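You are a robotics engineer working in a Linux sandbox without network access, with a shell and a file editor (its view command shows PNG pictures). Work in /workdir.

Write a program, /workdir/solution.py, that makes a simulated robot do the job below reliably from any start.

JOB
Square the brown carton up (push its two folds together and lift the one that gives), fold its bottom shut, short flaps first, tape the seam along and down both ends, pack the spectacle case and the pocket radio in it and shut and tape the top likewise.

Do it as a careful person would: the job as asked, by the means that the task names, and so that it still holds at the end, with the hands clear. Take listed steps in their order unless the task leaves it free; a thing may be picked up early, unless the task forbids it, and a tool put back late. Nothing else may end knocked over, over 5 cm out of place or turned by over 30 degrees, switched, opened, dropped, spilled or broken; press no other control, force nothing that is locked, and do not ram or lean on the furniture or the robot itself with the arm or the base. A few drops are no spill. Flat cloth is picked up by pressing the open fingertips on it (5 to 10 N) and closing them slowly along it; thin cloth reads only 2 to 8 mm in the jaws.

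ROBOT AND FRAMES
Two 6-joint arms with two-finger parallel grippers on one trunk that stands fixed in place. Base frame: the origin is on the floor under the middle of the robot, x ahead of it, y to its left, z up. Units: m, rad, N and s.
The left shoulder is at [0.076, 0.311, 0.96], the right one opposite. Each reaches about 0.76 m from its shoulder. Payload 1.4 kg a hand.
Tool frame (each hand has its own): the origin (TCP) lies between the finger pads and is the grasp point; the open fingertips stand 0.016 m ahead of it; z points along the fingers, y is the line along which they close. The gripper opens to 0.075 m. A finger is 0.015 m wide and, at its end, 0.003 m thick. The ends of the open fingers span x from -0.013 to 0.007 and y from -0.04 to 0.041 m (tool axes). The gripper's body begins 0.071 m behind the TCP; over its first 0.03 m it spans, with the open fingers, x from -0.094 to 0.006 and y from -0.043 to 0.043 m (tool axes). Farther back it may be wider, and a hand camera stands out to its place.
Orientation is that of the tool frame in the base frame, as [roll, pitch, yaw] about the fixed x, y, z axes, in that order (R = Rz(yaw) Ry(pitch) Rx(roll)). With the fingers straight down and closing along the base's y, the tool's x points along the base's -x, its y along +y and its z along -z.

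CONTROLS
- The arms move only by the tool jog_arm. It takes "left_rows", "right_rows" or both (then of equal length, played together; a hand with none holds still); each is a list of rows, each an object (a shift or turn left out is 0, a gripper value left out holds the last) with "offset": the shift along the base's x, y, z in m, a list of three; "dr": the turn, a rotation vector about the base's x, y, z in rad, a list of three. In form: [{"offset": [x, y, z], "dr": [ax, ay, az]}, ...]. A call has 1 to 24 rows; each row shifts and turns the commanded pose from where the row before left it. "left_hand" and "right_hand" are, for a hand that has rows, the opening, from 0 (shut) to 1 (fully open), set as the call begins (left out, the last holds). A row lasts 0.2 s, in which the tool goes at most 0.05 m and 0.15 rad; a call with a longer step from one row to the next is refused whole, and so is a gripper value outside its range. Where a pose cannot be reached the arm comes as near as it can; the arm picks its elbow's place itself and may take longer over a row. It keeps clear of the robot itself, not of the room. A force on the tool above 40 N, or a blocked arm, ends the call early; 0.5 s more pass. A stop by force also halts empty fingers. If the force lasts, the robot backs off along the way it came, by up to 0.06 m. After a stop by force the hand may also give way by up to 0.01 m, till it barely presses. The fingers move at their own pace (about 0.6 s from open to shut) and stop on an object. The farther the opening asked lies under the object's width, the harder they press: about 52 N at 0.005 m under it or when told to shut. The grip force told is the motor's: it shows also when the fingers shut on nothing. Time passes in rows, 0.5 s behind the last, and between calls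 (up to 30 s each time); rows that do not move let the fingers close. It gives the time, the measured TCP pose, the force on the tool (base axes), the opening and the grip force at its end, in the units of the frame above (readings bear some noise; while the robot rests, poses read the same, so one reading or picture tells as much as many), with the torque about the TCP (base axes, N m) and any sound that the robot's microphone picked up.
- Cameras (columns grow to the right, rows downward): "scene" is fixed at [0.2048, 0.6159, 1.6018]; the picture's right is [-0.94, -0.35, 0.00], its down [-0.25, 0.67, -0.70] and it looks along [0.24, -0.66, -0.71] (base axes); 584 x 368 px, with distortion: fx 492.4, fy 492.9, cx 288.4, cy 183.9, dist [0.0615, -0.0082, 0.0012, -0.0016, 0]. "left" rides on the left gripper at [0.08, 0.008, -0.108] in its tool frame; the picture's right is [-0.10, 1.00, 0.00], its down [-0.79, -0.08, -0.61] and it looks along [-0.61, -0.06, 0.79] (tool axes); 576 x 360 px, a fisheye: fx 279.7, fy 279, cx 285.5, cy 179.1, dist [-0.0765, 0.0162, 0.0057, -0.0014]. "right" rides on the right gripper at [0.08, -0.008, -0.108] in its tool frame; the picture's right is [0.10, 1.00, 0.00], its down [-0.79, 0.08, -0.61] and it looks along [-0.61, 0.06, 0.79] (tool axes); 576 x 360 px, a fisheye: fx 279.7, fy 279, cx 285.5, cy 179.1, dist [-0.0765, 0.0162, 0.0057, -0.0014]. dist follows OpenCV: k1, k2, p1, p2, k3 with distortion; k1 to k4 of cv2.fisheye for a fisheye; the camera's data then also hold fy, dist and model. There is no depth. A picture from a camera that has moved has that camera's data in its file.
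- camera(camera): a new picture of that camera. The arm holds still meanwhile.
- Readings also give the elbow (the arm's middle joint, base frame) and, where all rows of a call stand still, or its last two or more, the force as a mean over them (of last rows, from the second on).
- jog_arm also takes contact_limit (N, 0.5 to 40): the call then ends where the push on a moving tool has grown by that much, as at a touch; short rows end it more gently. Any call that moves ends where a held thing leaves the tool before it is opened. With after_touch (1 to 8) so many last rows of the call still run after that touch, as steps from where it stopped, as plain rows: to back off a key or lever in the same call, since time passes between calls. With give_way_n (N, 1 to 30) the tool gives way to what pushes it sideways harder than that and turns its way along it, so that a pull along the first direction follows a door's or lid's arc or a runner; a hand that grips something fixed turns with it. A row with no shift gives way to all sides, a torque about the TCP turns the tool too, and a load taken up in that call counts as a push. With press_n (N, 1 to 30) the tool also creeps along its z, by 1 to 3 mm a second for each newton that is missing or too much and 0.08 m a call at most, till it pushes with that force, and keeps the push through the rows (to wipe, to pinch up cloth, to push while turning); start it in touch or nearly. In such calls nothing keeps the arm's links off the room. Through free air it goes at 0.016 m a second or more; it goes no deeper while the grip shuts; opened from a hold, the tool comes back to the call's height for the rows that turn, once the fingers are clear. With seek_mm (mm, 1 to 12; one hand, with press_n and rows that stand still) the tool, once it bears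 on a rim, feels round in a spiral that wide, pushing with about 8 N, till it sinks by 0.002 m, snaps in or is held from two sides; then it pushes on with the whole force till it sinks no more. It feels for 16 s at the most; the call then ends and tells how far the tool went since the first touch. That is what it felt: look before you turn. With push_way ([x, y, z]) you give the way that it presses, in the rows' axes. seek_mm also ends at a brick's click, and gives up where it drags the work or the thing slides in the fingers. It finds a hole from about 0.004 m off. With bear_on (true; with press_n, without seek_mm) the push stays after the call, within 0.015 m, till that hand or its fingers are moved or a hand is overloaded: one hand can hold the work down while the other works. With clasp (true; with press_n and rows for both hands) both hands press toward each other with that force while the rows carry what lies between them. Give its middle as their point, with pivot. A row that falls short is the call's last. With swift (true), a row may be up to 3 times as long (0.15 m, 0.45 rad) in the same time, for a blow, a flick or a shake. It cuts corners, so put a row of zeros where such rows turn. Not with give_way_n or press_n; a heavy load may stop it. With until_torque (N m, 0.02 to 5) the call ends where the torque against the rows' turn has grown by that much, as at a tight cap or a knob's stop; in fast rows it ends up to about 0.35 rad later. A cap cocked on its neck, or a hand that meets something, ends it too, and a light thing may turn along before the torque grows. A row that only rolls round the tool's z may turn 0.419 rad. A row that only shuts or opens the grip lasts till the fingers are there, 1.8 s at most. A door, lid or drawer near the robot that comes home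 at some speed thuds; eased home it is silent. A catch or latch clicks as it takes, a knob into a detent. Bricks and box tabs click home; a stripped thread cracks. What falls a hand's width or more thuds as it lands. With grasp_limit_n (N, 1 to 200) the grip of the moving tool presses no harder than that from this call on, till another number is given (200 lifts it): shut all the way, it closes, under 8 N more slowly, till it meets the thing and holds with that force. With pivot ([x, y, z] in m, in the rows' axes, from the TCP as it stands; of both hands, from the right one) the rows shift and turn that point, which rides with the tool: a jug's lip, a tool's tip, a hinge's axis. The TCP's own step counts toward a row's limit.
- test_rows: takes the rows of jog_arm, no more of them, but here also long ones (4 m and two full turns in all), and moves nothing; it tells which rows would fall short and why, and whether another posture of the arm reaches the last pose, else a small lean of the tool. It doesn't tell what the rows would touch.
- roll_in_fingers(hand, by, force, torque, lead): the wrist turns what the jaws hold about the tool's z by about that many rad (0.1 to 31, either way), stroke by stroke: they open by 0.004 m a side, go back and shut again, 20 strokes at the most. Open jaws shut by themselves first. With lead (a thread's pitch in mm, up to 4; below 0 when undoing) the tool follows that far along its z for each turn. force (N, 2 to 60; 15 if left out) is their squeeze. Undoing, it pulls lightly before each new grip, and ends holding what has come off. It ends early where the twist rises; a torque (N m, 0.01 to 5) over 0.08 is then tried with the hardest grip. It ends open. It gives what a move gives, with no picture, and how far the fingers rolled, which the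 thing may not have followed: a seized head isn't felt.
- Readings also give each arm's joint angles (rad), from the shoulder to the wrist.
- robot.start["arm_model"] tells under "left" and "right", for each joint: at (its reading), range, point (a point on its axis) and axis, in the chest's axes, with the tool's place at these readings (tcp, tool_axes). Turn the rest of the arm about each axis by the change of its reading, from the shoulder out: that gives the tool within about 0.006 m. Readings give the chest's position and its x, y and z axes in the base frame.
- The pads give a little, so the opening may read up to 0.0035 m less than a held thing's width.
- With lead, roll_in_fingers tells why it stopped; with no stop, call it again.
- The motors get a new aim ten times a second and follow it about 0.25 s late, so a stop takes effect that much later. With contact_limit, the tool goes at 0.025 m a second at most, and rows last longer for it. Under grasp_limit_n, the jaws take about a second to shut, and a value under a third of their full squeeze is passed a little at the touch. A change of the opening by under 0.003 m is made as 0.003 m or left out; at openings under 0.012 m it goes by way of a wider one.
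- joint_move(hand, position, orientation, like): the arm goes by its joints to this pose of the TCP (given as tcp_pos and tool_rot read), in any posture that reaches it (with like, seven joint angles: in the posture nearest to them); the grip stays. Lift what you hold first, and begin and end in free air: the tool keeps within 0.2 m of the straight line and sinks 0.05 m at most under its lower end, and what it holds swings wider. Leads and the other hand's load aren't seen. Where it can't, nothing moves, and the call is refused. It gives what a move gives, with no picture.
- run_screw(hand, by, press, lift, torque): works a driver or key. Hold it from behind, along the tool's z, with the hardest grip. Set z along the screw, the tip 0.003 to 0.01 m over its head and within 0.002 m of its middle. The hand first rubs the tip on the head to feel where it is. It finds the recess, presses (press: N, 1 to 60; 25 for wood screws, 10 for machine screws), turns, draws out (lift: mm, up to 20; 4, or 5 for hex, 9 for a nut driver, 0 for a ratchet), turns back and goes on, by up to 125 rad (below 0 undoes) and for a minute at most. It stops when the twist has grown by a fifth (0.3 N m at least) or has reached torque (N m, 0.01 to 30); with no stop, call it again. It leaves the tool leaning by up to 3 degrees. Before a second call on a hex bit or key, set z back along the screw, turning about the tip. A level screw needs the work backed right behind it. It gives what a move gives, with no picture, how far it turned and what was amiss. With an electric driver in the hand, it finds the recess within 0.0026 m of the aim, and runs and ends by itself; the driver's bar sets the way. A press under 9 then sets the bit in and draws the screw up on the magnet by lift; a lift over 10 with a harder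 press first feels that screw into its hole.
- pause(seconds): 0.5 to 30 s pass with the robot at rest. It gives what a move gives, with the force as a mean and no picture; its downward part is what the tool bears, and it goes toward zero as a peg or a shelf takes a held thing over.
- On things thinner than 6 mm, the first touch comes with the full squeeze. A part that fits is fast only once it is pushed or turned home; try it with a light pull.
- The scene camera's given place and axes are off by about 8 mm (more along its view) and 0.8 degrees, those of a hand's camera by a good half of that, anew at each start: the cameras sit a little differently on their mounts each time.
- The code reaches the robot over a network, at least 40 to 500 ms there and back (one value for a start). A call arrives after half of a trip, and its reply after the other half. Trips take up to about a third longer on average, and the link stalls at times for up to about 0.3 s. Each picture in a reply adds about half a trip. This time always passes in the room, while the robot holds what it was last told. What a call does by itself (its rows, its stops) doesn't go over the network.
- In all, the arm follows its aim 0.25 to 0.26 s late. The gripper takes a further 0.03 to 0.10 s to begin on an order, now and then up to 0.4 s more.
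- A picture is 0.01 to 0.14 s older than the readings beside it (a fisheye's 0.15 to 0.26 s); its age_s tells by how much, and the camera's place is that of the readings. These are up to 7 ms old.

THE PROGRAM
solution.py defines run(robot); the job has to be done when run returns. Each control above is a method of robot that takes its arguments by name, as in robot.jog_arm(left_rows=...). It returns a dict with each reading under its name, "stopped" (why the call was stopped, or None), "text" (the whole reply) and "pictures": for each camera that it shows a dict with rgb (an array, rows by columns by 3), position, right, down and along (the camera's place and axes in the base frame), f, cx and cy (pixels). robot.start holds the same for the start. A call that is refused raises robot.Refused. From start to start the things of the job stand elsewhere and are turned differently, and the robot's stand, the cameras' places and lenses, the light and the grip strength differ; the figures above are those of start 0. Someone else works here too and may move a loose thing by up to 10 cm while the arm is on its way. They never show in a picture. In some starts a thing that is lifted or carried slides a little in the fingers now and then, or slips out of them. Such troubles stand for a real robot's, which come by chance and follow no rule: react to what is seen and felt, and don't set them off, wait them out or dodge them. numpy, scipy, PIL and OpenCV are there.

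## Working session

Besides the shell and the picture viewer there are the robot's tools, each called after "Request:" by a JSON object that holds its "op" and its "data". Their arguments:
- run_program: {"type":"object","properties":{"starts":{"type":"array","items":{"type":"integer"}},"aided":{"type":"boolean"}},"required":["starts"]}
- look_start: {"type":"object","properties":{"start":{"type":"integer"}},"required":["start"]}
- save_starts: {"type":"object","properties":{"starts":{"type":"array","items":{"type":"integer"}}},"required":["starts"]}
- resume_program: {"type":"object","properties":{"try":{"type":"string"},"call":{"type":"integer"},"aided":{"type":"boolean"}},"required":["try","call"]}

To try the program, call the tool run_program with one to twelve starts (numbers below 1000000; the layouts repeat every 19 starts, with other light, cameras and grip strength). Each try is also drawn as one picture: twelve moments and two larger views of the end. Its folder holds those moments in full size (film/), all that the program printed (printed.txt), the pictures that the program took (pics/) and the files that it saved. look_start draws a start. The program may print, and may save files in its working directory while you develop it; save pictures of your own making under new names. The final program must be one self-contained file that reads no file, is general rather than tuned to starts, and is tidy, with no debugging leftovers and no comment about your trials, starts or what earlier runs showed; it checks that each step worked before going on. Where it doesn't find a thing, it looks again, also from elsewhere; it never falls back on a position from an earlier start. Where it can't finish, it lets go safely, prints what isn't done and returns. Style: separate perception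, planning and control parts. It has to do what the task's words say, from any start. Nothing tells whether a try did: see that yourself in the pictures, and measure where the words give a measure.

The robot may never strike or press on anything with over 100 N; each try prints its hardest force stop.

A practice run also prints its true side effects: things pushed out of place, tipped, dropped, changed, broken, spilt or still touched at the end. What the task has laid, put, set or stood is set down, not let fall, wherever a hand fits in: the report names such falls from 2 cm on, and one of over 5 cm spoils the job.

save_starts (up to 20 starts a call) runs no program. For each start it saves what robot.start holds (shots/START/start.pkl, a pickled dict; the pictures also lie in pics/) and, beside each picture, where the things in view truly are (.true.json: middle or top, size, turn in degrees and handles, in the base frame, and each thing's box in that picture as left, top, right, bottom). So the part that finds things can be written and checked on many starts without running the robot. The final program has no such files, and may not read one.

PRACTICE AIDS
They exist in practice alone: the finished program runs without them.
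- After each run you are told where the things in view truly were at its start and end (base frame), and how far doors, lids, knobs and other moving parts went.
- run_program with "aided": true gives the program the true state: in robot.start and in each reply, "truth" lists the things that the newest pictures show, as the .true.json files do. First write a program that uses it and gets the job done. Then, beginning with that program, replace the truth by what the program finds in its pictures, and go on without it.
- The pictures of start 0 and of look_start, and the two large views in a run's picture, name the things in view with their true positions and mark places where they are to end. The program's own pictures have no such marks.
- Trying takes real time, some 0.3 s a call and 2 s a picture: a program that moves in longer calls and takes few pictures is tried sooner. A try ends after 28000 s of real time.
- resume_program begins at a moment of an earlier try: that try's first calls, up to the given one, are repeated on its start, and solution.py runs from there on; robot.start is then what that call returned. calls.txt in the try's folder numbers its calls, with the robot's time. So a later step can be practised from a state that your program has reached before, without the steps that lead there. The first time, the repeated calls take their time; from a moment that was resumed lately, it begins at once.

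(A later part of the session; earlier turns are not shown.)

```bash
cd /workdir; ls; ls runs | tail -20; wc -l dev/src/*; ls runs/130_start1044 runs/130_start1040; cat runs/130_start1044/printed.txt; cat runs/130_start1040/printed.txt
```

```text
__pycache__
dev
pics
runs
shots
solution.py
start0
127_start1030
127_start1031
127_start1032
127_start1033
127_start1034
127_start1035
128_start1034
129_start1034
130_start1036
130_start1037
130_start1038
130_start1039
130_start1040
130_start1041
130_start1042
130_start1043
130_start1044
130_start1045
130_start1050
130_start1053
   147 dev/src/1_geometry.py
   105 dev/src/2_robot.py
   349 dev/src/3_things.py
   349 dev/src/4_perception.py
   844 dev/src/5_planning.py
   295 dev/src/6_control.py
   584 dev/src/7_skills.py
   236 dev/src/8_job.py
  2909 total
runs/130_start1040:
calls.txt
film
film.png
pics
printed.txt
solution.py

runs/130_start1044:
calls.txt
film
film.png
pics
printed.txt
solution.py
Trouble: the carton does not lie on its side.
Trouble: the carton is not between the fingertips.
Trouble: the carton is not between the fingertips.
Trouble: the flap is not between the fingers.
Trouble: the flap is not between the fingers.
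Trouble: the flap is not between the fingers.
Trouble: the flap is not between the fingers.
Trouble: the flap is not between the fingers.
Trouble: the flap is not between the fingers.
Not done: standing it on its bottom; packing the spectacle case; packing the pocket radio; folding the top shut; taping the top; putting the tape gun back; putting the tray back; taking the hands clear.
Trouble: a pose was out of reach.
Traceback (most recent call last):
  File "solution.py", line 2875, in run
    if not job.persist(step):
           ~~~~~~~~~~~^^^^^^
  File "solution.py", line 2859, in persist
    step()
    ~~~~^^
  File "solution.py", line 2843, in <lambda>
    ('packing the spectacle case', lambda: self.pack(Case.name)),
                                           ~~~~~~~~~^^^^^^^^^^^
  File "solution.py", line 2818, in pack
    item = self.berth(name)
  File "solution.py", line 2800, in berth
    item = self.inspect(name)
  File "solution.py", line 2133, in inspect
    thing, carton = self.world.things[name], self.world.carton
                    ~~~~~~~~~~~~~~~~~^^^^^^
KeyError: 'spectacle case'
```

```bash
cd /workdir; cat dev/src/8_job*
```

```text
# ======================================================================================================================
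# The job
# ======================================================================================================================
class Job(Worker):
    """The steps of the job, made of the skills. Each step goes on from the state that the things are found in."""
    TRIES = 6

    def __init__(self, robot):
        super().__init__(robot)
        self.gun_home, self.tray_home, self.prisings = None, None, 0

    def open_up(self):
        """Gets the flat carton's folds apart; each time with the fingertips held in another way."""
        for _ in range(3):
            target = squaring_place(self.world)
            if target.apart(self.world.carton) < 0.01:
                break
            self.drag(target)
            self.check(Carton.name)
        self.prisings += 1
        self.prise(min(19 + self.prisings, 23), Squaring.PRISING_ATTITUDES[(self.prisings - 1) % 3])

    def square_up(self):
        for _ in range(6):
            corner = self.world.carton.corner
            if corner > 86:
                return
            if corner < 6.5:
                self.open_up()
            else:
                self.erect()
            self.check(Carton.name)
        raise Trouble('the carton does not stay square')

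    def stand_up(self, place):
        if self.world.carton.lying:
            target = place(replace(self.world.carton, lying=False), self.world)
            self.move_carton(lambda carton, world: upending_place(carton, world, target))
            self.upend(target)
            if self.check(Carton.name).lying:
                raise Trouble('the carton does not stand')

    def move_carton(self, place, tolerance=0.02):
        """Slides the carton to the place that a plan gives for it, unless it is there."""
        target = place(self.world.carton, self.world)
        for within in (tolerance, 0.03, 0.03):
            if self.world.carton.apart(target) < within:
                return
            self.empty_hands()
            self.clasp(lambda carton: sliding_for(carton, target, self.world.surroundings()))
            self.check(Carton.name)

    def fold_long_flaps(self):
        """Creases each long flap by itself, then folds both right down together so that they stay half shut."""
        for wall in (FAR, NEAR):
            if self.world.carton.flaps[wall] < 20:
                self.stand_by('right', self.world.carton)
                self.crease(wall)
        if min(self.check(Carton.name).flaps[NEAR:]) < 20:
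            raise Trouble('a long flap springs back up')
        self.move_carton(taping_place)
        self.fold({'left': Stroke(FAR, -0.003, 90), 'right': Stroke(NEAR, 0.003, 90)})
        self.arms.wait(4)
        note('peek', 'held')
        self.let_go(*HANDS)
        self.world.put(self.world.carton.folded({NEAR: 50, FAR: 50}), self.world.carton.folded({NEAR: 30, FAR: 30}))
        if min(self.check(Carton.name).flaps[NEAR:]) < 42:
            raise Trouble('the long flaps do not stay folded')

    def fold_bottom(self):
        """Bends both short flaps in so far that they stay level, then folds the long ones over them."""
        if max(self.world.carton.flaps[NEAR:]) < 20:
            self.move_carton(folding_place)
            self.fold(*({'left': Stroke(LEFT, side, 154), 'right': Stroke(RIGHT, side, 154)} for side in (-0.04, 0)))
            self.arms.wait(8)
            note('peek', 'held')
            self.let_go(*HANDS)
            self.world.put(self.world.carton.folded({LEFT: 90, RIGHT: 90}))
        self.fold_long_flaps()

    def fold_top(self):
        """As the bottom, but the right short flap meets the items: it is held down till a long flap lies over it."""
        if max(self.world.carton.flaps[NEAR:]) < 20:
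            self.move_carton(folding_place)
            held_down = Stroke(RIGHT, -0.033, 106, hold=6)
            self.fold(*({'left': Stroke(LEFT, side, 157), 'right': held_down} for side in (-0.04, 0)))
            self.arms.wait(8)
            note('peek', 'held')
            self.let_go('left')
            self.world.put(self.world.carton.folded({LEFT: 92}))
            self.crease(FAR)
            self.let_go('right')
            self.world.put(self.world.carton.folded({RIGHT: 90}))
        self.fold_long_flaps()

    def park_gun(self):
        """Turns the tape gun on the table so that it can be taken for taping."""
        def plan(gun, carrying):
            if self.gun_home is None:
                self.gun_home, self.world.reserved = gun, gun.hull()
            return parking_place(gun, carrying, self.world.carton, self.world)

        self.move_gun(plan)

    def return_gun(self):
        if self.gun_home:
            self.move_gun(lambda gun, carrying: resting_place(self.gun_home, carrying, self.world), self.gun_home)

    def seal(self):
        """Tapes the upper seam and looks that it holds."""
        if not self.tape_laid:
            self.move_carton(lambda carton, world: taping_place(carton, world, 0.3), 0.01)
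            if not self.arms.load['right']:
                self.take('right', TAPING, 0.1)
            self.tape()
        self.empty_hands()
        taped, self.tape_laid = self.is_taped(), False
        if not taped:
            raise Trouble('the seam is not seen to be taped')

    def turn_over(self):
        if not self.world.carton.lying:
            self.move_carton(tipping_place)
            self.clasp(Tipping)
            if not self.check(Carton.name).lying:
                raise Trouble('the carton does not lie on its side')

    def move_tray(self, target):
        for within in (0.001, 0.025, 0.025):
            if self.world.things[Tray.name].apart(target) < within:
                return
            self.slide_tray(target)
            self.check(Tray.name)
        raise Trouble('the tray does not get to its place')

    def make_room(self):
        """Slides the tray aside if it is in the way of the work."""
        tray, target = self.world.things[Tray.name], tray_place(self.world)
        if target is not tray:
            self.tray_home = self.tray_home or tray
            self.move_tray(target)
            for item in self.world.items:
                self.check(item.name)

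    def return_tray(self):
        if self.tray_home:
            self.world.reserved = self.tray_home.hull()
            self.move_carton(clear_place)
            self.stand_by('right', self.world.carton)
            self.move_tray(self.tray_home)

    def berth(self, name):
        """Sees to it that an item lies in the carton where it should. Gives it."""
        for drawings_left in (2, 1, 0):
            item = self.inspect(name)
            if not self.world.carton.holds(item):
                raise Trouble(f'the {name} is not in the carton')
            if is_berthed(item, self.world.carton) or not drawings_left:
                return item
            self.draw_to_berth(item)

    def pack(self, name):
        """Stands an item in the carton, from wherever it is found."""
        if name in self.world.things and self.world.otherwise[name]:
            self.check(name)
        if name in self.world.things and not self.world.carton.holds(self.world.things[name]):
            self.move_carton(lambda carton, world: packing_place(carton, world, 0.4))
            self.stand_by('right', self.world.carton)
            self.packing = packing_for(self.world.things[name], self.world.carton, self.world.surroundings(name))
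            self.take('left', self.packing.grasp, 0.08)
        if self.arms.load['left']:
            self.stand_in_carton()
        item = self.berth(name)
        if name in self.slipped:
            self.stand_anew(item)
            self.berth(name)
        del self.world.things[name]

    def empty_hands(self):
        for hand in HANDS:
            if self.arms.load[hand]:
                self.lay_back(hand)

    def clear_hands(self):
        """Takes the hands back to where they began."""
        self.go({hand: Aim(*read_pose(self.arms.robot.start, hand), at=ZERO) for hand in HANDS}, OPEN)

    def steps(self):
        return [('finding the things', self.survey),
                ('making room', self.make_room),
                ('squaring the carton up', self.square_up),
                ('standing it bottom up', lambda: self.stand_up(folding_place)),
                ('folding the bottom shut', self.fold_bottom),
                ('laying the tape gun ready', self.park_gun),
                ('taping the bottom', self.seal),
                ('turning the carton over', self.turn_over),
                ('standing it on its bottom', lambda: self.stand_up(packing_place)),
                ('packing the spectacle case', lambda: self.pack(Case.name)),
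                ('packing the pocket radio', lambda: self.pack(Radio.name)),
                ('folding the top shut', self.fold_top),
                ('taping the top', self.seal),
                ('putting the tape gun back', self.return_gun),
                ('putting the tray back', self.return_tray),
                ('taking the hands clear', self.clear_hands)]

    def persist(self, step):
        """Does a step; where it goes wrong, frees the hands, looks again and tries anew. Tells whether it got done."""
        for attempt in range(self.TRIES):
            try:
                if attempt:
                    self.recover()
                    if Carton.name in self.world.things:
                        self.check(Carton.name)
                step()
                return True
            except Trouble as trouble:
                note('TROUBLE', trouble)
                print(f'Trouble: {trouble}.')
        return False

    def give_up(self):
        """Lets go safely and leaves the tape gun and the tray where they belong."""
        for step in (self.recover, self.empty_hands, self.return_gun, self.return_tray, self.clear_hands):
            self.persist(step)


def run(robot):
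    job = Job(robot)
    steps = job.steps()
    for number, (name, step) in enumerate(steps):
        note('STEP', name)
        if not job.persist(step):
            job.give_up()
            print('Not done: ' + '; '.join(name for name, _ in steps[number:]) + '.')
            return
    print('The carton is packed and taped.')
```

```bash
cd /workdir; cat dev/src/7_skills.py
```

```text
# ======================================================================================================================
# Skills
# ======================================================================================================================
class Worker:
    """What the robot can do at this table. Each skill looks before it touches and checks what came of it."""

    def __init__(self, robot):
        self.world, self.arms = World(), Arms(robot, Calibration())
        self.eyes = Eyes(self.arms, self.world)
        self.holding, self.taken, self.slipped, self.packing, self.tape_laid = {}, {}, set(), None, False

    # ---------------------------------------------------------------------------------------------- going and looking
    def go(self, aims, gap=None, boxes=None):
        """Takes the hands to their aims, first the one whose aim is freer of the other arm."""
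        def freedom(hand):
            spheres = ARMS[hand].spheres(ARMS[hand].solve(*aims[hand].pose())[0], self.arms.shape(hand))
            return room(spheres, [], self.arms.spheres(OTHER[hand]))[spheres[:, 2] > TABLE + 0.06].min()

        for hand in sorted(aims, key=freedom, reverse=True):
            self.arms.travel(hand, aims[hand], boxes or self.world.obstacles(), gap)

    def survey(self):
        unseen = [span((0.2, -0.9, 0.7), (1.2, 0.6, 0.81)), span((0.57, -0.9, 0.7), (1.2, 0.6, 1.01))]
        views = []
        for eyes, targets in ((((0.27, 0.15, 1.15), (0.27, -0.42, 1.15)), (0.03, -0.4)),
                              (((0.33, 0.0, 1.1), (0.35, -0.6, 1.1)), (0.12, -0.55)),
                              (((0.35, 0.33, 1.1), (0.3, -0.22, 1.12)), (0.22, -0.22))):
            for hand, eye, y in zip(HANDS, eyes, targets):
                aim = viewpoint(hand, np.array([0.5, y, TABLE]), np.array(eye), unseen, self.arms.spheres(OTHER[hand]))
                self.go({hand: aim}, OPEN, unseen)
            views += self.eyes.shoot() if views else self.eyes.first_views()
            if self.eyes.survey(views):
                return
        raise Trouble('not all things of the job were found')

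    def lookout(self, hand, thing, offset, boxes=()):
        """An aim from which the hand's camera sees a thing; the offset is ahead, outward and up from it."""
        eye = thing.centre + np.multiply(offset, [1, -SIDES[hand], 1])
        return viewpoint(hand, thing.centre, eye, [*self.world.obstacles(), *thing.hull(), *boxes],
                         self.arms.spheres(OTHER[hand]))

    def stand_by(self, hand, carton):
        """Takes an idle hand to where it sees the carton and leaves room round it and above it."""
        kept_free = Box(carton.place + TABLE * UP, yawed(carton.yaw), np.array([0.2, 0.18, 0.42]))
        self.go({hand: self.lookout(hand, carton, (-0.1, 0.4, 0.24), [kept_free])})

    def free_hands(self):
        return [hand for hand in HANDS if hand not in self.holding and not self.arms.load[hand]]

    def inspect(self, name):
        """Finds a thing anew, with the free hands' cameras taken to one good viewpoint after another.

        The carton is looked at from both sides, a smaller thing by the hand on its side, an item also in the carton.
        """
        thing, carton = self.world.things[name], self.world.carton
        nearer = 'left' if thing.y > -0.2 or carton.holds(thing) else 'right'
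        hands = [hand for hand in self.free_hands() if name == Carton.name or hand == nearer]
        outlooks = [(thing, offset) for offset in ((-0.17, 0.2, 0.24), (-0.05, 0.24, 0.2), (-0.2, 0.13, 0.32))]
        if isinstance(thing, Item) and carton.shut:
            inward = [(carton, (-0.03, 0.03, 0.27)), (carton, (-0.01, 0.0, 0.32))]
            outlooks = inward + outlooks if carton.holds(thing) else outlooks + inward
        for target, offset in outlooks:
            for hand in hands:
                self.go({hand: self.lookout(hand, target, offset)})
            if self.eyes.locate(name, self.eyes.shoot()):
                return self.world.things[name]
        raise Trouble(f'the {name} is not to be seen as it should be')

    def check(self, name):
        """Finds a thing anew, from where the cameras are if that will do. Gives it."""
        return self.world.things[name] if self.eyes.locate(name, self.eyes.shoot()) else self.inspect(name)

    def approach(self, name, plan, gap):
        """Takes the hands to the first aims of a plan for a thing, anew if the thing proves to be elsewhere.

        The plan gives those aims and the rest of itself; this gives that rest.
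        """
        confirmed = None
        for _ in range(5):
            thing = self.world.things[name]
            aims, rest = plan(thing)
            self.go(aims, gap)
            if self.holding or self.eyes.locate(name, self.eyes.shoot(), wary=True) or thing is confirmed:
                if thing.apart(self.world.things[name]) < 0.02:
                    return rest
            else:
                confirmed = self.inspect(name)
                for hand in set(self.free_hands()) - set(aims):
                    self.stand_by(hand, self.world.carton)
        raise Trouble(f'the {name} does not stay where it is')

    def recover(self):
        """Frees the hands after something has gone wrong. A thing that is still in the fingers stays there."""
        arms, world = self.arms, self.world
        self.holding.clear()
        arms.wait(1)
        for hand in HANDS:
            grasp = arms.load[hand]
            if grasp and not arms.grips(hand, grasp.kind):
                held, arms.load[hand] = arms.held(hand), None
                thing = grasp.kind(*held.centre[:2], bearing(held.axes[:, 0]))
                world.put(thing, *thing.fallen())
                self.slipped.add(thing.name)
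            arms.aim[hand], arms.bias[hand] = Aim(*arms.pose(hand), at=ZERO), np.zeros(6)
            arms.anchor(hand)
        arms.send({hand: [arms.aim[hand]] for hand in HANDS}, 0.01)
        boxes = [box for thing in world.things.values() for box in thing.parts()]
        for hand in HANDS:
            if not arms.load[hand] and arms.gap(hand) > 0.001:
                arms.grip(hand, min(arms.gap(hand) + 0.015, OPEN), grasp_limit_n=200)
            if room(arms.spheres(hand), world.obstacles()).min() < 0.025:
                shift = way_out(hand, *arms.pose(hand), arms.shape(hand), boxes, arms.spheres(OTHER[hand]))
                arms.send({hand: [arms.aim[hand].moved(shift)]}, 0.012)

    # ---------------------------------------------------------------------------------------------------- squaring up
    def drag(self, target):
        """Slides the flat carton to a place under two fingertips. Pressing arms flex, so they aim a little short."""
        def spot(hand, carton):
            return carton.place + {'left': -0.145, 'right': 0.12}[hand] * carton.along + (TABLE + 3 * CARD) * UP

        def plan(carton):
            boxes = self.world.surroundings()
            axes = {hand: attitude(hand, [spot(hand, carton) + 0.05 * UP, spot(hand, carton), spot(hand, target)],
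                                   [0, 0, 1], [boxes] * 3, tilt=30)[0] for hand in HANDS}
            return {hand: Aim(spot(hand, carton) + 0.05 * UP, axes[hand](0)) for hand in HANDS}, axes

        def aims_at(share, up=0.0, force=6.0):
            there = carton.toward(target.at(target.place - 0.007 * heading(-15), target.yaw + 2), share)
            points = {hand: spot(hand, there) + landed[hand] + up * UP for hand in HANDS}
            return {hand: Aim(points[hand], axes[hand](share), -force * UP).bearable(hand, 0.055) for hand in HANDS}

        axes = self.approach(Carton.name, plan, 0.0)
        carton, landed = self.world.carton, dict.fromkeys(HANDS, ZERO)
        self.arms.reach(aims_at(0, 0.015, 0), within=0.005)
        landed = {hand: error * [1, 1, 0] for hand, error in self.arms.track(aims_at, [0, 0], 0.012, UP).items()}
        note('drag', 0, *landed.values())
        shares = [*np.linspace(0, 1, 2 + int(carton.apart(target) / 0.02)), 1]
        for first, last in pairwise(shares):
            self.arms.track(aims_at, thirds(first, last), feel=UP)
            note('drag', last, *map(self.arms.point, HANDS))
        self.arms.sweep(lambda up: aims_at(1, up, 0), [0, 0.05])
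        self.world.put(carton.toward(target, 1))

    def prise(self, push, attitude):
        """Pushes the flat carton's folds together till the right one lifts, and lets it sink back as far as it will."""
        def plan(carton):
            squaring = Squaring(carton, attitude)
            return {'left': squaring.backing(0, 0, 0.04), 'right': squaring.prising(0, 0.032, 0.04)}, None

        def beside(off, force=0.0):
            return {'left': squaring.backing(0, force=0.5 * force * along - 6 * UP),
                    'right': squaring.prising(0, off, 0, -force * along - 3 * UP)}

        def pushing(corner):
            force = np.interp(corner, [12, 25, 45], [push, 11, 6])
            way = unit(squaring.left_fold + 0.08 * along - squaring.right_fold(corner))
            return {'left': squaring.backing(corner, force=0.9 * force * along - 6 * UP),
                    'right': squaring.prising(corner, force=force * way)}

        def easing(corner):
            return {'left': squaring.backing(30, force=2 * along - 3 * UP),
                    'right': squaring.prising(corner, 0.004 + 0.02 * (45 - corner) / 30)}

        self.approach(Carton.name, plan, 0.0)
        squaring, along = Squaring(self.world.carton, attitude), self.world.carton.along
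        self.world.put(squaring.raised(11), squaring.raised(2), squaring.raised(30))
        self.arms.reach({hand: aim.moved(0.012 * UP) for hand, aim in beside(0.032).items()})
        self.arms.sweep(beside, [0.032], 0.006)
        self.arms.sweep(lambda force: beside(0, force), [6], 0.0045)
        self.arms.sweep(pushing, [2], 0.01)
        self.arms.sweep(pushing, np.linspace(2, 14, 8))
        self.arms.sweep(pushing, np.linspace(16, 45, 14))
        self.arms.sweep(easing, np.linspace(42, 14, 8))
        self.arms.send({'left': [squaring.backing(20, 0.004, 0.006), squaring.backing(20, 0.015, 0.04)],
                        'right': [squaring.prising(14, 0.035), squaring.prising(14, 0.035, 0.04)]})

    def erect(self):
        """Raises the walls past square and holds them there, so that they spring back to square."""
        def plan(carton):
            squaring = Squaring(carton)
            return {'left': squaring.backing(carton.corner, 0, 0.04),
                    'right': squaring.ramping(carton.corner, 0.042, 0.01)}, None

        def raising(corner):
            push = np.interp(corner, [12, 45, 90, 110, 125], [8, 4, 3, 1, 0])
            down = np.interp(corner, [12, 30, 70, 90, 125], [0, 1, 3, 4, 5])
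            stand = np.interp(corner, [45, 90], [6, 3])
            return {'left': squaring.backing(corner, force=0.8 * push * along - stand * UP),
                    'right': squaring.ramping(corner, force=-push * along - down * UP)}

        self.approach(Carton.name, plan, 0.0)
        corner, along, squaring = self.world.carton.corner, self.world.carton.along, Squaring(self.world.carton)
        self.world.put(*map(squaring.raised, (106, 80, 55, 30, 11)))
        self.arms.reach({'left': squaring.backing(corner, 0, 0.012), 'right': squaring.ramping(corner, 0.032)})
        self.arms.send({'left': [squaring.backing(corner, force=-6 * UP)], 'right': [squaring.ramping(corner, 0.005)]},
                       step=0.006)
        self.arms.sweep(raising, [corner], 0.0045)
        self.arms.sweep(raising, np.linspace(corner, 106, 2 + int((106 - corner) / 4)))
        self.arms.send({'left': [squaring.backing(90, 0.008, 0.005), squaring.backing(90, 0.025, 0.035)]})
        self.go({'left': self.lookout('left', squaring.raised(135), (-0.15, 0.26, 0.24))},
                boxes=self.world.surroundings() + self.world.carton.parts())
        self.arms.send({'right': [raising(corner)['right'] for corner in np.linspace(108, 140, 11)]})
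        self.arms.wait(4)
        self.arms.send({'right': [squaring.ramping(corner, force=-UP) for corner in np.linspace(135, 110, 6)]
                        + [squaring.ramping(110 - back, 0.0007 * back, 0.0007 * back) for back in range(4, 41, 5)]})
        self.world.put(*map(squaring.raised, (88, 60, 30, 11)))

    def feel_pinch(self, what):
        if not 0.001 < self.arms.gap('left') < 2 * CARD:
            raise Trouble(f'the {what} is not between the fingers')

    def upend(self, target):
        """Stands the lying carton up at a place, with its near mouth on top."""
        def plan(carton):
            upending = Upending(carton, target).choose_pinch(self.world.surroundings())
            return {'left': upending.astride(Upending.BACK)}, upending.pinch

        self.stand_by('right', min(self.world.carton, target, key=lambda carton: carton.y))
        arms, pinch = self.arms, self.approach(Carton.name, plan, Upending.GAP)
        upending = Upending(self.world.carton, target, pinch)
        arms.reach({'left': upending.astride(0.048)}, within=0.004)
        arms.send({'left': [upending.astride(0), upending.aim(0).moved(0.008 * UP, 0.4 * UP)]}, 0.012)
        arms.grip('left', 0.0, 7, grasp_limit_n=30)
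        note('upend', 0, arms.gap('left'))
        self.feel_pinch('flap')
        self.world.put(target, upending.carton, replace(target, lying=True))
        for first in np.arange(0.04, 1, 0.12):
            errors = arms.track(lambda share: {'left': upending.aim(share, force=0.7 * (share < 0.95) * UP)},
                                np.linspace(first, first + 0.12, 5)[1:])
            note('upend', first + 0.12, arms.gap('left'), errors)
        self.feel_pinch('flap')
        if norm(errors['left']) < 0.012:
            self.world.put(target)
        arms.grip('left', 0.03, grasp_limit_n=200)
        arms.send({'left': [upending.aim(1, back) for back in (0.01, 0.06)]})

    # ------------------------------------------------------------------------------ moving the carton between two tips
    def clasp(self, clasping_for):
        """Takes the carton between two fingertips and makes the move that a function gives for it."""
        def plan(carton):
            clasping = clasping_for(carton)
            axes = clasping.attitudes(self.world.surroundings())[0]
            aims = {hand: Aim(clasping.spot(hand, 0, clasping.apart + 0.035), axes[hand](0)) for hand in HANDS}
            return aims, (clasping, axes)

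        def aims_at(share, off=0.0):
            along, push = clasping.along(share), 0.0 if off else clasping.force(share)
            return {hand: Aim(clasping.spot(hand, share, half + off), axes[hand](share), -side * push * along,
                              tip_toward(axes[hand](share), -side * along)).bearable(hand, 0.088)
                    for hand, side in SIDES.items()}

        planned, axes = self.approach(Carton.name, plan, 0.0)
        clasping, half, reached = replace(planned, carton=self.world.carton), planned.apart, 0
< truncated lines 254-332 >
...(self, hand, grasp, thing, skewed):
        """Grips a thing from close before it, in a grasp or a skewed form of it, and lifts it a little.

        If the fingers prove to have caught the tray's rim as well, they grip higher.
        """
        for higher in (0.0, 0.006, 0.011):
            if higher:
                self.arms.grip(hand, grasp.opening)
            self.arms.reach({hand: skewed.on(thing, higher)}, 0.012, 0.004)
            self.arms.grip(hand, 0.0, 8, grasp_limit_n=thing.SQUEEZE)
            note('gap', self.arms.gap(hand))
            if not (isinstance(thing, Item) and 0.002 < self.arms.gap(hand) - thing.width < 2 * Tray.width):
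                break
        if not self.arms.grips(hand, thing):
            raise Trouble(f'the {thing.name} is not in the fingers as it should be')
        self.arms.load[hand], self.taken[hand] = replace(grasp, point=grasp.point + higher * UP), thing
        self.slipped.discard(thing.name)
        del self.world.things[thing.name]
        self.arms.track(lambda up: {hand: skewed.on(thing, higher + up)}, [0, 0.015, 0.03], 0.01)

    def take(self, hand, grasp, rise):
        """Goes to a thing, grips it and lifts it. Gives the thing as it lay."""
        def plan(thing):
            skewed = grasp.skewed(hand, thing, self.world.obstacles(thing.name))[0]
            return {hand: skewed.before(thing)}, skewed

        skewed, thing = self.approach(grasp.kind.name, plan, grasp.opening), self.world.things[grasp.kind.name]
        self.arms.reach({hand: skewed.before(thing, 0.05)})
        self.pick_up(hand, grasp, thing, skewed)
        self.arms.send({hand: [skewed.on(thing, rise)]})
        return thing

    def lay(self, hand, thing, grasp):
        """Lowers the thing in the hand on to its place from a little above that, and opens the fingers."""
        self.arms.reach({hand: grasp.on(thing, 0.015)}, 0.012, 0.004)
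        self.arms.send({hand: [grasp.on(thing), grasp.on(thing, 0, -thing.WEIGHT * UP)]}, 0.005)
        self.arms.load[hand] = None
        self.arms.send({hand: [grasp.on(thing, -0.002)]}, 0.005)
        self.arms.grip(hand, thing.width + (0.03 if isinstance(thing, Gun) else 0.01))
        self.world.put(thing)
        self.arms.send({hand: [grasp.on(thing, 0.01), grasp.on(thing, 0.08)]}, 0.015)

    def lay_back(self, hand):
        """Lays the thing in the hand down where it was taken."""
        thing = self.taken[hand]
        grasp = self.arms.load[hand].skewed(hand, thing, self.world.obstacles())[0]
        self.go({hand: grasp.on(thing, 0.08)})
        self.lay(hand, thing, grasp)

    def move_gun(self, plan, *places):
        """Carries the tape gun low over the table, in a grasp that also suits these places, to where a plan has it."""
        if self.arms.load['right']:
            self.lay_back('right')
        carrying = carrying_for([self.check(Gun.name), *places], self.world)
        gun = self.take('right', carrying, 0.03)
        target, start = plan(gun, carrying), self.arms.aim['right']
        skew = turn_between(carrying.on(gun).axes, start.axes)

        def aims_at(share):
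            tcp, axes = carrying.on(gun.toward(target, share), 0.03).pose()
            return {'right': Aim(tcp, turned(skew * (1 - share)) @ axes, at=ZERO)}

        self.arms.track(aims_at, np.linspace(0, 1, 9))
        self.lay('right', target, carrying)
        if self.check(Gun.name).apart(target) > 0.03:
            raise Trouble('the tape gun does not lie where it should')

    def slide_tray(self, target):
        """Pinches the tray's rim and slides the tray to a place, with what is in it."""
        def plan(tray):
            pinch = pinch_for([tray, target], self.world)[0]
            return {'left': pinch.on(tray, 0.09)}, pinch

        arms, pinch = self.arms, self.approach(Tray.name, plan, RIM_PINCHES[0].opening)
        tray = self.world.things[Tray.name]
        arms.reach({'left': pinch.on(tray, 0.025)})
        arms.send({'left': [pinch.on(tray, 0.004), pinch.on(tray, 0, -3 * UP)]}, 0.006)
        arms.grip('left', 0.0, 7, grasp_limit_n=200)
        note('rim', arms.gap('left'), arms.point('left', pinch.on(tray).at) - tray.centre)
        self.feel_pinch('rim')
        for item in self.world.items:
            self.world.put(tray.carries(item, target), item)
        self.world.put(target, tray)
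        for first, last in pairwise([*np.linspace(0, 1, 2 + int(tray.apart(target) / 0.025)), 1]):
            arms.track(lambda share: {'left': pinch.on(tray.toward(target, share))}, thirds(first, last), feel=UP)
            note('slide', last, arms.point('left', arms.aim['left'].at) - arms.aim['left'].point, arms.gap('left'), arms.reading['left_force'])
        arms.grip('left', 0.02)
        arms.send({'left': [pinch.on(target, 0.01), pinch.on(target, 0.09)]}, 0.015)

    def stand_in_carton(self):
        """Stands the item in the left hand in its place in the carton."""
        packing, grasp = self.packing, self.arms.load['left']
        self.approach(Carton.name, lambda carton: ({'left': grasp.on(packing.way(carton)[0], 0.05)}, None), None)
        over, within, there = packing.way(self.world.carton)
        for aim in (grasp.on(over), grasp.on(within), grasp.on(there, 0.055)):
            self.arms.reach({'left': aim}, within=0.004)
        self.set_down(over, within, there)

    def set_down(self, over, within, there):
        """Lays the item in the left hand down in the carton, and takes the hand out along a packing's way."""
        grasp = self.arms.load['left']
        self.lay('left', there, grasp)
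        self.world.put(replace(there, lean=0.0), *there.fallen())
        self.arms.send({'left': [grasp.on(within), grasp.on(over)]})

    def stand_anew(self, item):
        """Takes an item that has fallen into the carton up again, and stands it there."""
        carton, boxes = self.world.carton, self.world.surroundings(item.name)
        self.slipped.discard(item.name)
        self.packing = packing = max(PACKINGS[type(item)], key=lambda packing: packing.ease(packing.way(carton), boxes))
        grasp, (over, within, there) = packing.grasp, packing.way(carton)
        lying = packing.retaking(item, carton)
        self.stand_by('right', carton)
        self.go({'left': grasp.on(over)}, item.width + 0.016)
        for aim in (grasp.on(over), grasp.on(within), grasp.on(lying, 0.055)):
            self.arms.reach({'left': aim}, within=0.004)
        self.pick_up('left', grasp, lying, grasp)
        self.set_down(over, within, there)

    def draw_to_berth(self, item):
        """Draws an item that lies in the carton to its berth under a fingertip."""
        hand, aim = drawing_for(item, self.world.carton, self.world.surroundings(item.name))
        self.stand_by(OTHER[hand], self.world.carton)
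        self.go({hand: aim(0).moved(0.14 * UP)}, 0.0)
        for up in (0.14, 0.07, 0.012):
            self.arms.reach({hand: aim(0).moved(up * UP)}, within=0.005)
        for share in (0, 0.25, 0.5, 0.75, 1, 1):
            self.arms.track(lambda _: {hand: aim(share).moved(ZERO, -4 * UP)}, range(2), 0.008, UP)
        self.arms.send({hand: [aim(1).moved(up * UP) for up in (0, 0.02, 0.14)]})
        self.world.put(item, *item.fallen())

    # --------------------------------------------------------------------------------------------------------- taping
    def sight_gun(self):
        """Holds the tape gun beyond the carton's right end and looks how it sits in the fingers."""
        carton = self.world.carton
        self.go({'right': Seam(carton, self.arms.load['right']).rolling(0.19, 0.05, 80)})
        for back, aside, up in ((0.08, 0.0, 0.2), (0.05, -0.08, 0.16), (0.12, 0.05, 0.25)):
            eye = carton.top - back * carton.along + aside * carton.across + up * UP
            target = carton.top + 0.17 * carton.along + 0.1 * UP
            self.go({'left': viewpoint('left', target, eye, self.world.obstacles(), self.arms.spheres('right'))}, OPEN)
            if self.eyes.locate_load('right', self.eyes.shoot(('left', 'scene'))):
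                return
        raise Trouble('the tape gun is not to be seen in the fingers')

    def press_shut(self):
        """Presses both long flaps down with the left hand's open fingers, and keeps them there."""
        self.approach(Carton.name, lambda carton: ({'left': Seam(carton).pressing(0.075)}, None), 0.05)
        arms, carton, seam = self.arms, self.world.carton, Seam(self.world.carton)
        arms.reach({'left': seam.pressing(0.055)})
        for up, force in ((0.04, 1), (0.025, 5), (0.007, 8)):
            arms.send({'left': [seam.pressing(up, -force * UP)] * 2}, 0.01)
        error = arms.send({'left': [seam.pressing(0.003, 1.5 * seam.along - 11 * UP).bearable('left', 0.095)]})['left']
        note('pressing', error @ seam.carton.axes)
        away = seam.pressing(0.03).moved(-0.04 * seam.along)
        self.holding['left'] = [seam.pressing(0, -4 * UP), seam.pressing(0.02), away]
        self.world.put(carton.folded(dict.fromkeys(range(4), 90)), carton)
        if abs(error[2]) > 0.012:
            raise Trouble('the long flaps do not shut')

    def stick_tape(self, roller):
        """Sticks the tape low on the right end wall and draws it up, so that it is heard to come off the roll."""
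        along, wall, low = roller.seam.along, Seam.WALL, Seam.LOW
        roller.roll((0.18, 0.03, 80), (0.17, -0.02, 80), step=0.02)
        for push in (4.5, 5.5, 6.5):
            roller.roll_each([(place, low, 80) for place in (0.155, 0.145, 0.135)], step=0.02)
            sounds = roller.roll_each([(wall, low, 80, -force) for force in (2, 3.5, push)], feel=along, step=0.007)
            sounds += roller.roll_each([(wall, up, 80, -push, 1) for up in (-0.035, -0.022)], feel=along)
            if 'rip' in sounds.rpartition('snap')[2]:
                return
            roller.roll((wall, -0.022, 80), (0.155, -0.022, 80))
        raise Trouble('the tape does not stick')

    def start_tape(self, roller):
        """Takes the roller over the carton's right edge, higher if it hangs on that."""
        wall, over, felt, bias, sounds = Seam.WALL, Seam.OVER, roller.felt, self.arms.bias['right'], ''
        stations = [(wall, -0.015, 80, -4.5, 1), (wall, -0.006, 80, -2, 1), (wall, 0.005, 80, -1, 1),
                    (0.119, over + 0.001, 80, -1, 1), (0.11, over, 80, -1, 0), (0.104, over, 80, -1, -2),
                    (0.1, over, 80, -1, -4)]
        for attempt in range(3):
            roller.felt, self.arms.bias['right'] = felt + 0.008 * attempt * UP, bias
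            sounds += roller.roll(*stations[2 * bool(attempt):], feel=UP)
            if roller.error @ roller.seam.along < 0.008:
                return sounds + roller.roll_each([(place, over, 79, -1, -6) for place in (0.085, 0.07)], feel=UP)
        raise Trouble('the roller does not get over the first edge')

    def run_tape(self, roller):
        """Draws the tape along the seam; the left hand makes way and holds the carton down from the side."""
        seam, over = roller.seam, Seam.OVER
        steadying = Seam(self.world.carton, seam.grasp).steadying(self.world.surroundings())
        self.let_go('left')
        self.go({'left': steadying.moved(seam.aside)}, 0.0)
        dips = ((0.06, 70), (0.045, 61), (0.03, 52), (0.005, 45), (-0.02, 40), (-0.045, 37), (-0.07, 35))
        sounds = roller.roll_each([(place, over, dip, -1, -7) for place, dip in dips], feel=UP)
        self.arms.reach({'left': steadying.moved(0.02 * UP)}, within=0.01)
        self.arms.sweep(lambda force: {'left': steadying.moved(ZERO, -force * UP).bearable('left', 0.095)}, (2, 10),
                        step=0.01)
        self.holding['left'] = [steadying, steadying.moved(0.02 * UP), steadying.moved(seam.aside + 0.02 * UP)]
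        sounds += roller.roll((-0.088, over, 33, -1, -5), feel=UP)
        return sounds + roller.roll((-0.105, over, 31, -1, -5), (-0.11, over, 30, -1, -2), feel=UP, heed=0)

    def end_tape(self, roller):
        """Takes the roller over the carton's left edge, further if it hangs on that, and down the end wall."""
        along, sounds = roller.seam.along, ''
        for _ in range(3):
            sounds += roller.roll((-0.122, 0.011, 30, -1, -1), (-0.132, 0.003, 29, -1, -1), (-0.131, -0.014, 28, 0, -1),
                                  feel=UP, heed=0)
            if roller.error[2] < 0.012:
                pushes = ((-0.016, 3), (-0.018, 4.5), (-0.025, 4.5), (-0.035, 4.5))
                return sounds + roller.roll_each([(-Seam.WALL, up, 28, push, -1) for up, push in pushes], feel=along)
            roller.felt = roller.felt - 0.008 * along
        raise Trouble('the roller does not get over the second edge')

    def cut_tape(self, roller):
        """Tilts the tape gun on the left end wall till its blade cuts the tape. Gives the stations off that wall."""
        wall, low = Seam.WALL, Seam.LOW
        tilting = [(low, 28, 4.5)] + [(low, dip, 3.5) for dip in (36, 44, 52, 58)]
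        for up, dip, push in [*tilting, (low + 0.012, 60, 2), (-0.02, 62, 1)]:
            if 'snap' in roller.roll((-wall, up, dip, push, -1), feel=roller.seam.along):
                return [(-wall, up, dip), (-wall - 0.012, up, dip)]
        if 'snap' in roller.roll((-wall, up, dip), (-0.15, -0.04, 60), (-0.16, 0.02, 60)):
            return [(-0.16, 0.02, 60)]
        raise Trouble('the tape is not cut')

    def tape(self):
        """Draws tape from the gun in the right hand up the carton's right end, along its seam and down its left end."""
        self.sight_gun()
        self.press_shut()
        roller = Roller(self.arms, Seam(self.world.carton, self.arms.load['right']))
        self.stick_tape(roller)
        sounds = self.start_tape(roller) + self.run_tape(roller) + self.end_tape(roller)
        off_the_wall = self.cut_tape(roller)
        self.tape_laid = 'snap' not in sounds
        roller.roll(*off_the_wall)
        self.let_go('left')
        roller.roll((-0.15, -0.02, 50), (-0.15, 0.05, 50))
        if not self.tape_laid:
            raise Trouble('the tape has parted on the way')

    def is_taped(self):
        """Looks whether the flaps stay shut and tape covers the whole seam."""
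        for offset in ((-0.17, 0.2, 0.24), (-0.08, 0.14, 0.3)):
            for hand in HANDS:
                self.go({hand: self.lookout(hand, self.world.carton, offset)})
            self.world.put(self.world.carton.folded({NEAR: 90, FAR: 90}))
            views = self.eyes.shoot()
            if self.eyes.locate(Carton.name, views):
                seen, taped = taped_spots([self.eyes.calibration.correct(view) for view in views], self.world.carton)
                note('taped', ''.join('T' if t else 'x' if s else '.' for s, t in zip(seen, taped)))
                if min(self.world.carton.flaps[NEAR:]) > 66 and taped.sum() >= max(seen.sum() - 1, 8):
                    return True
        return False
```

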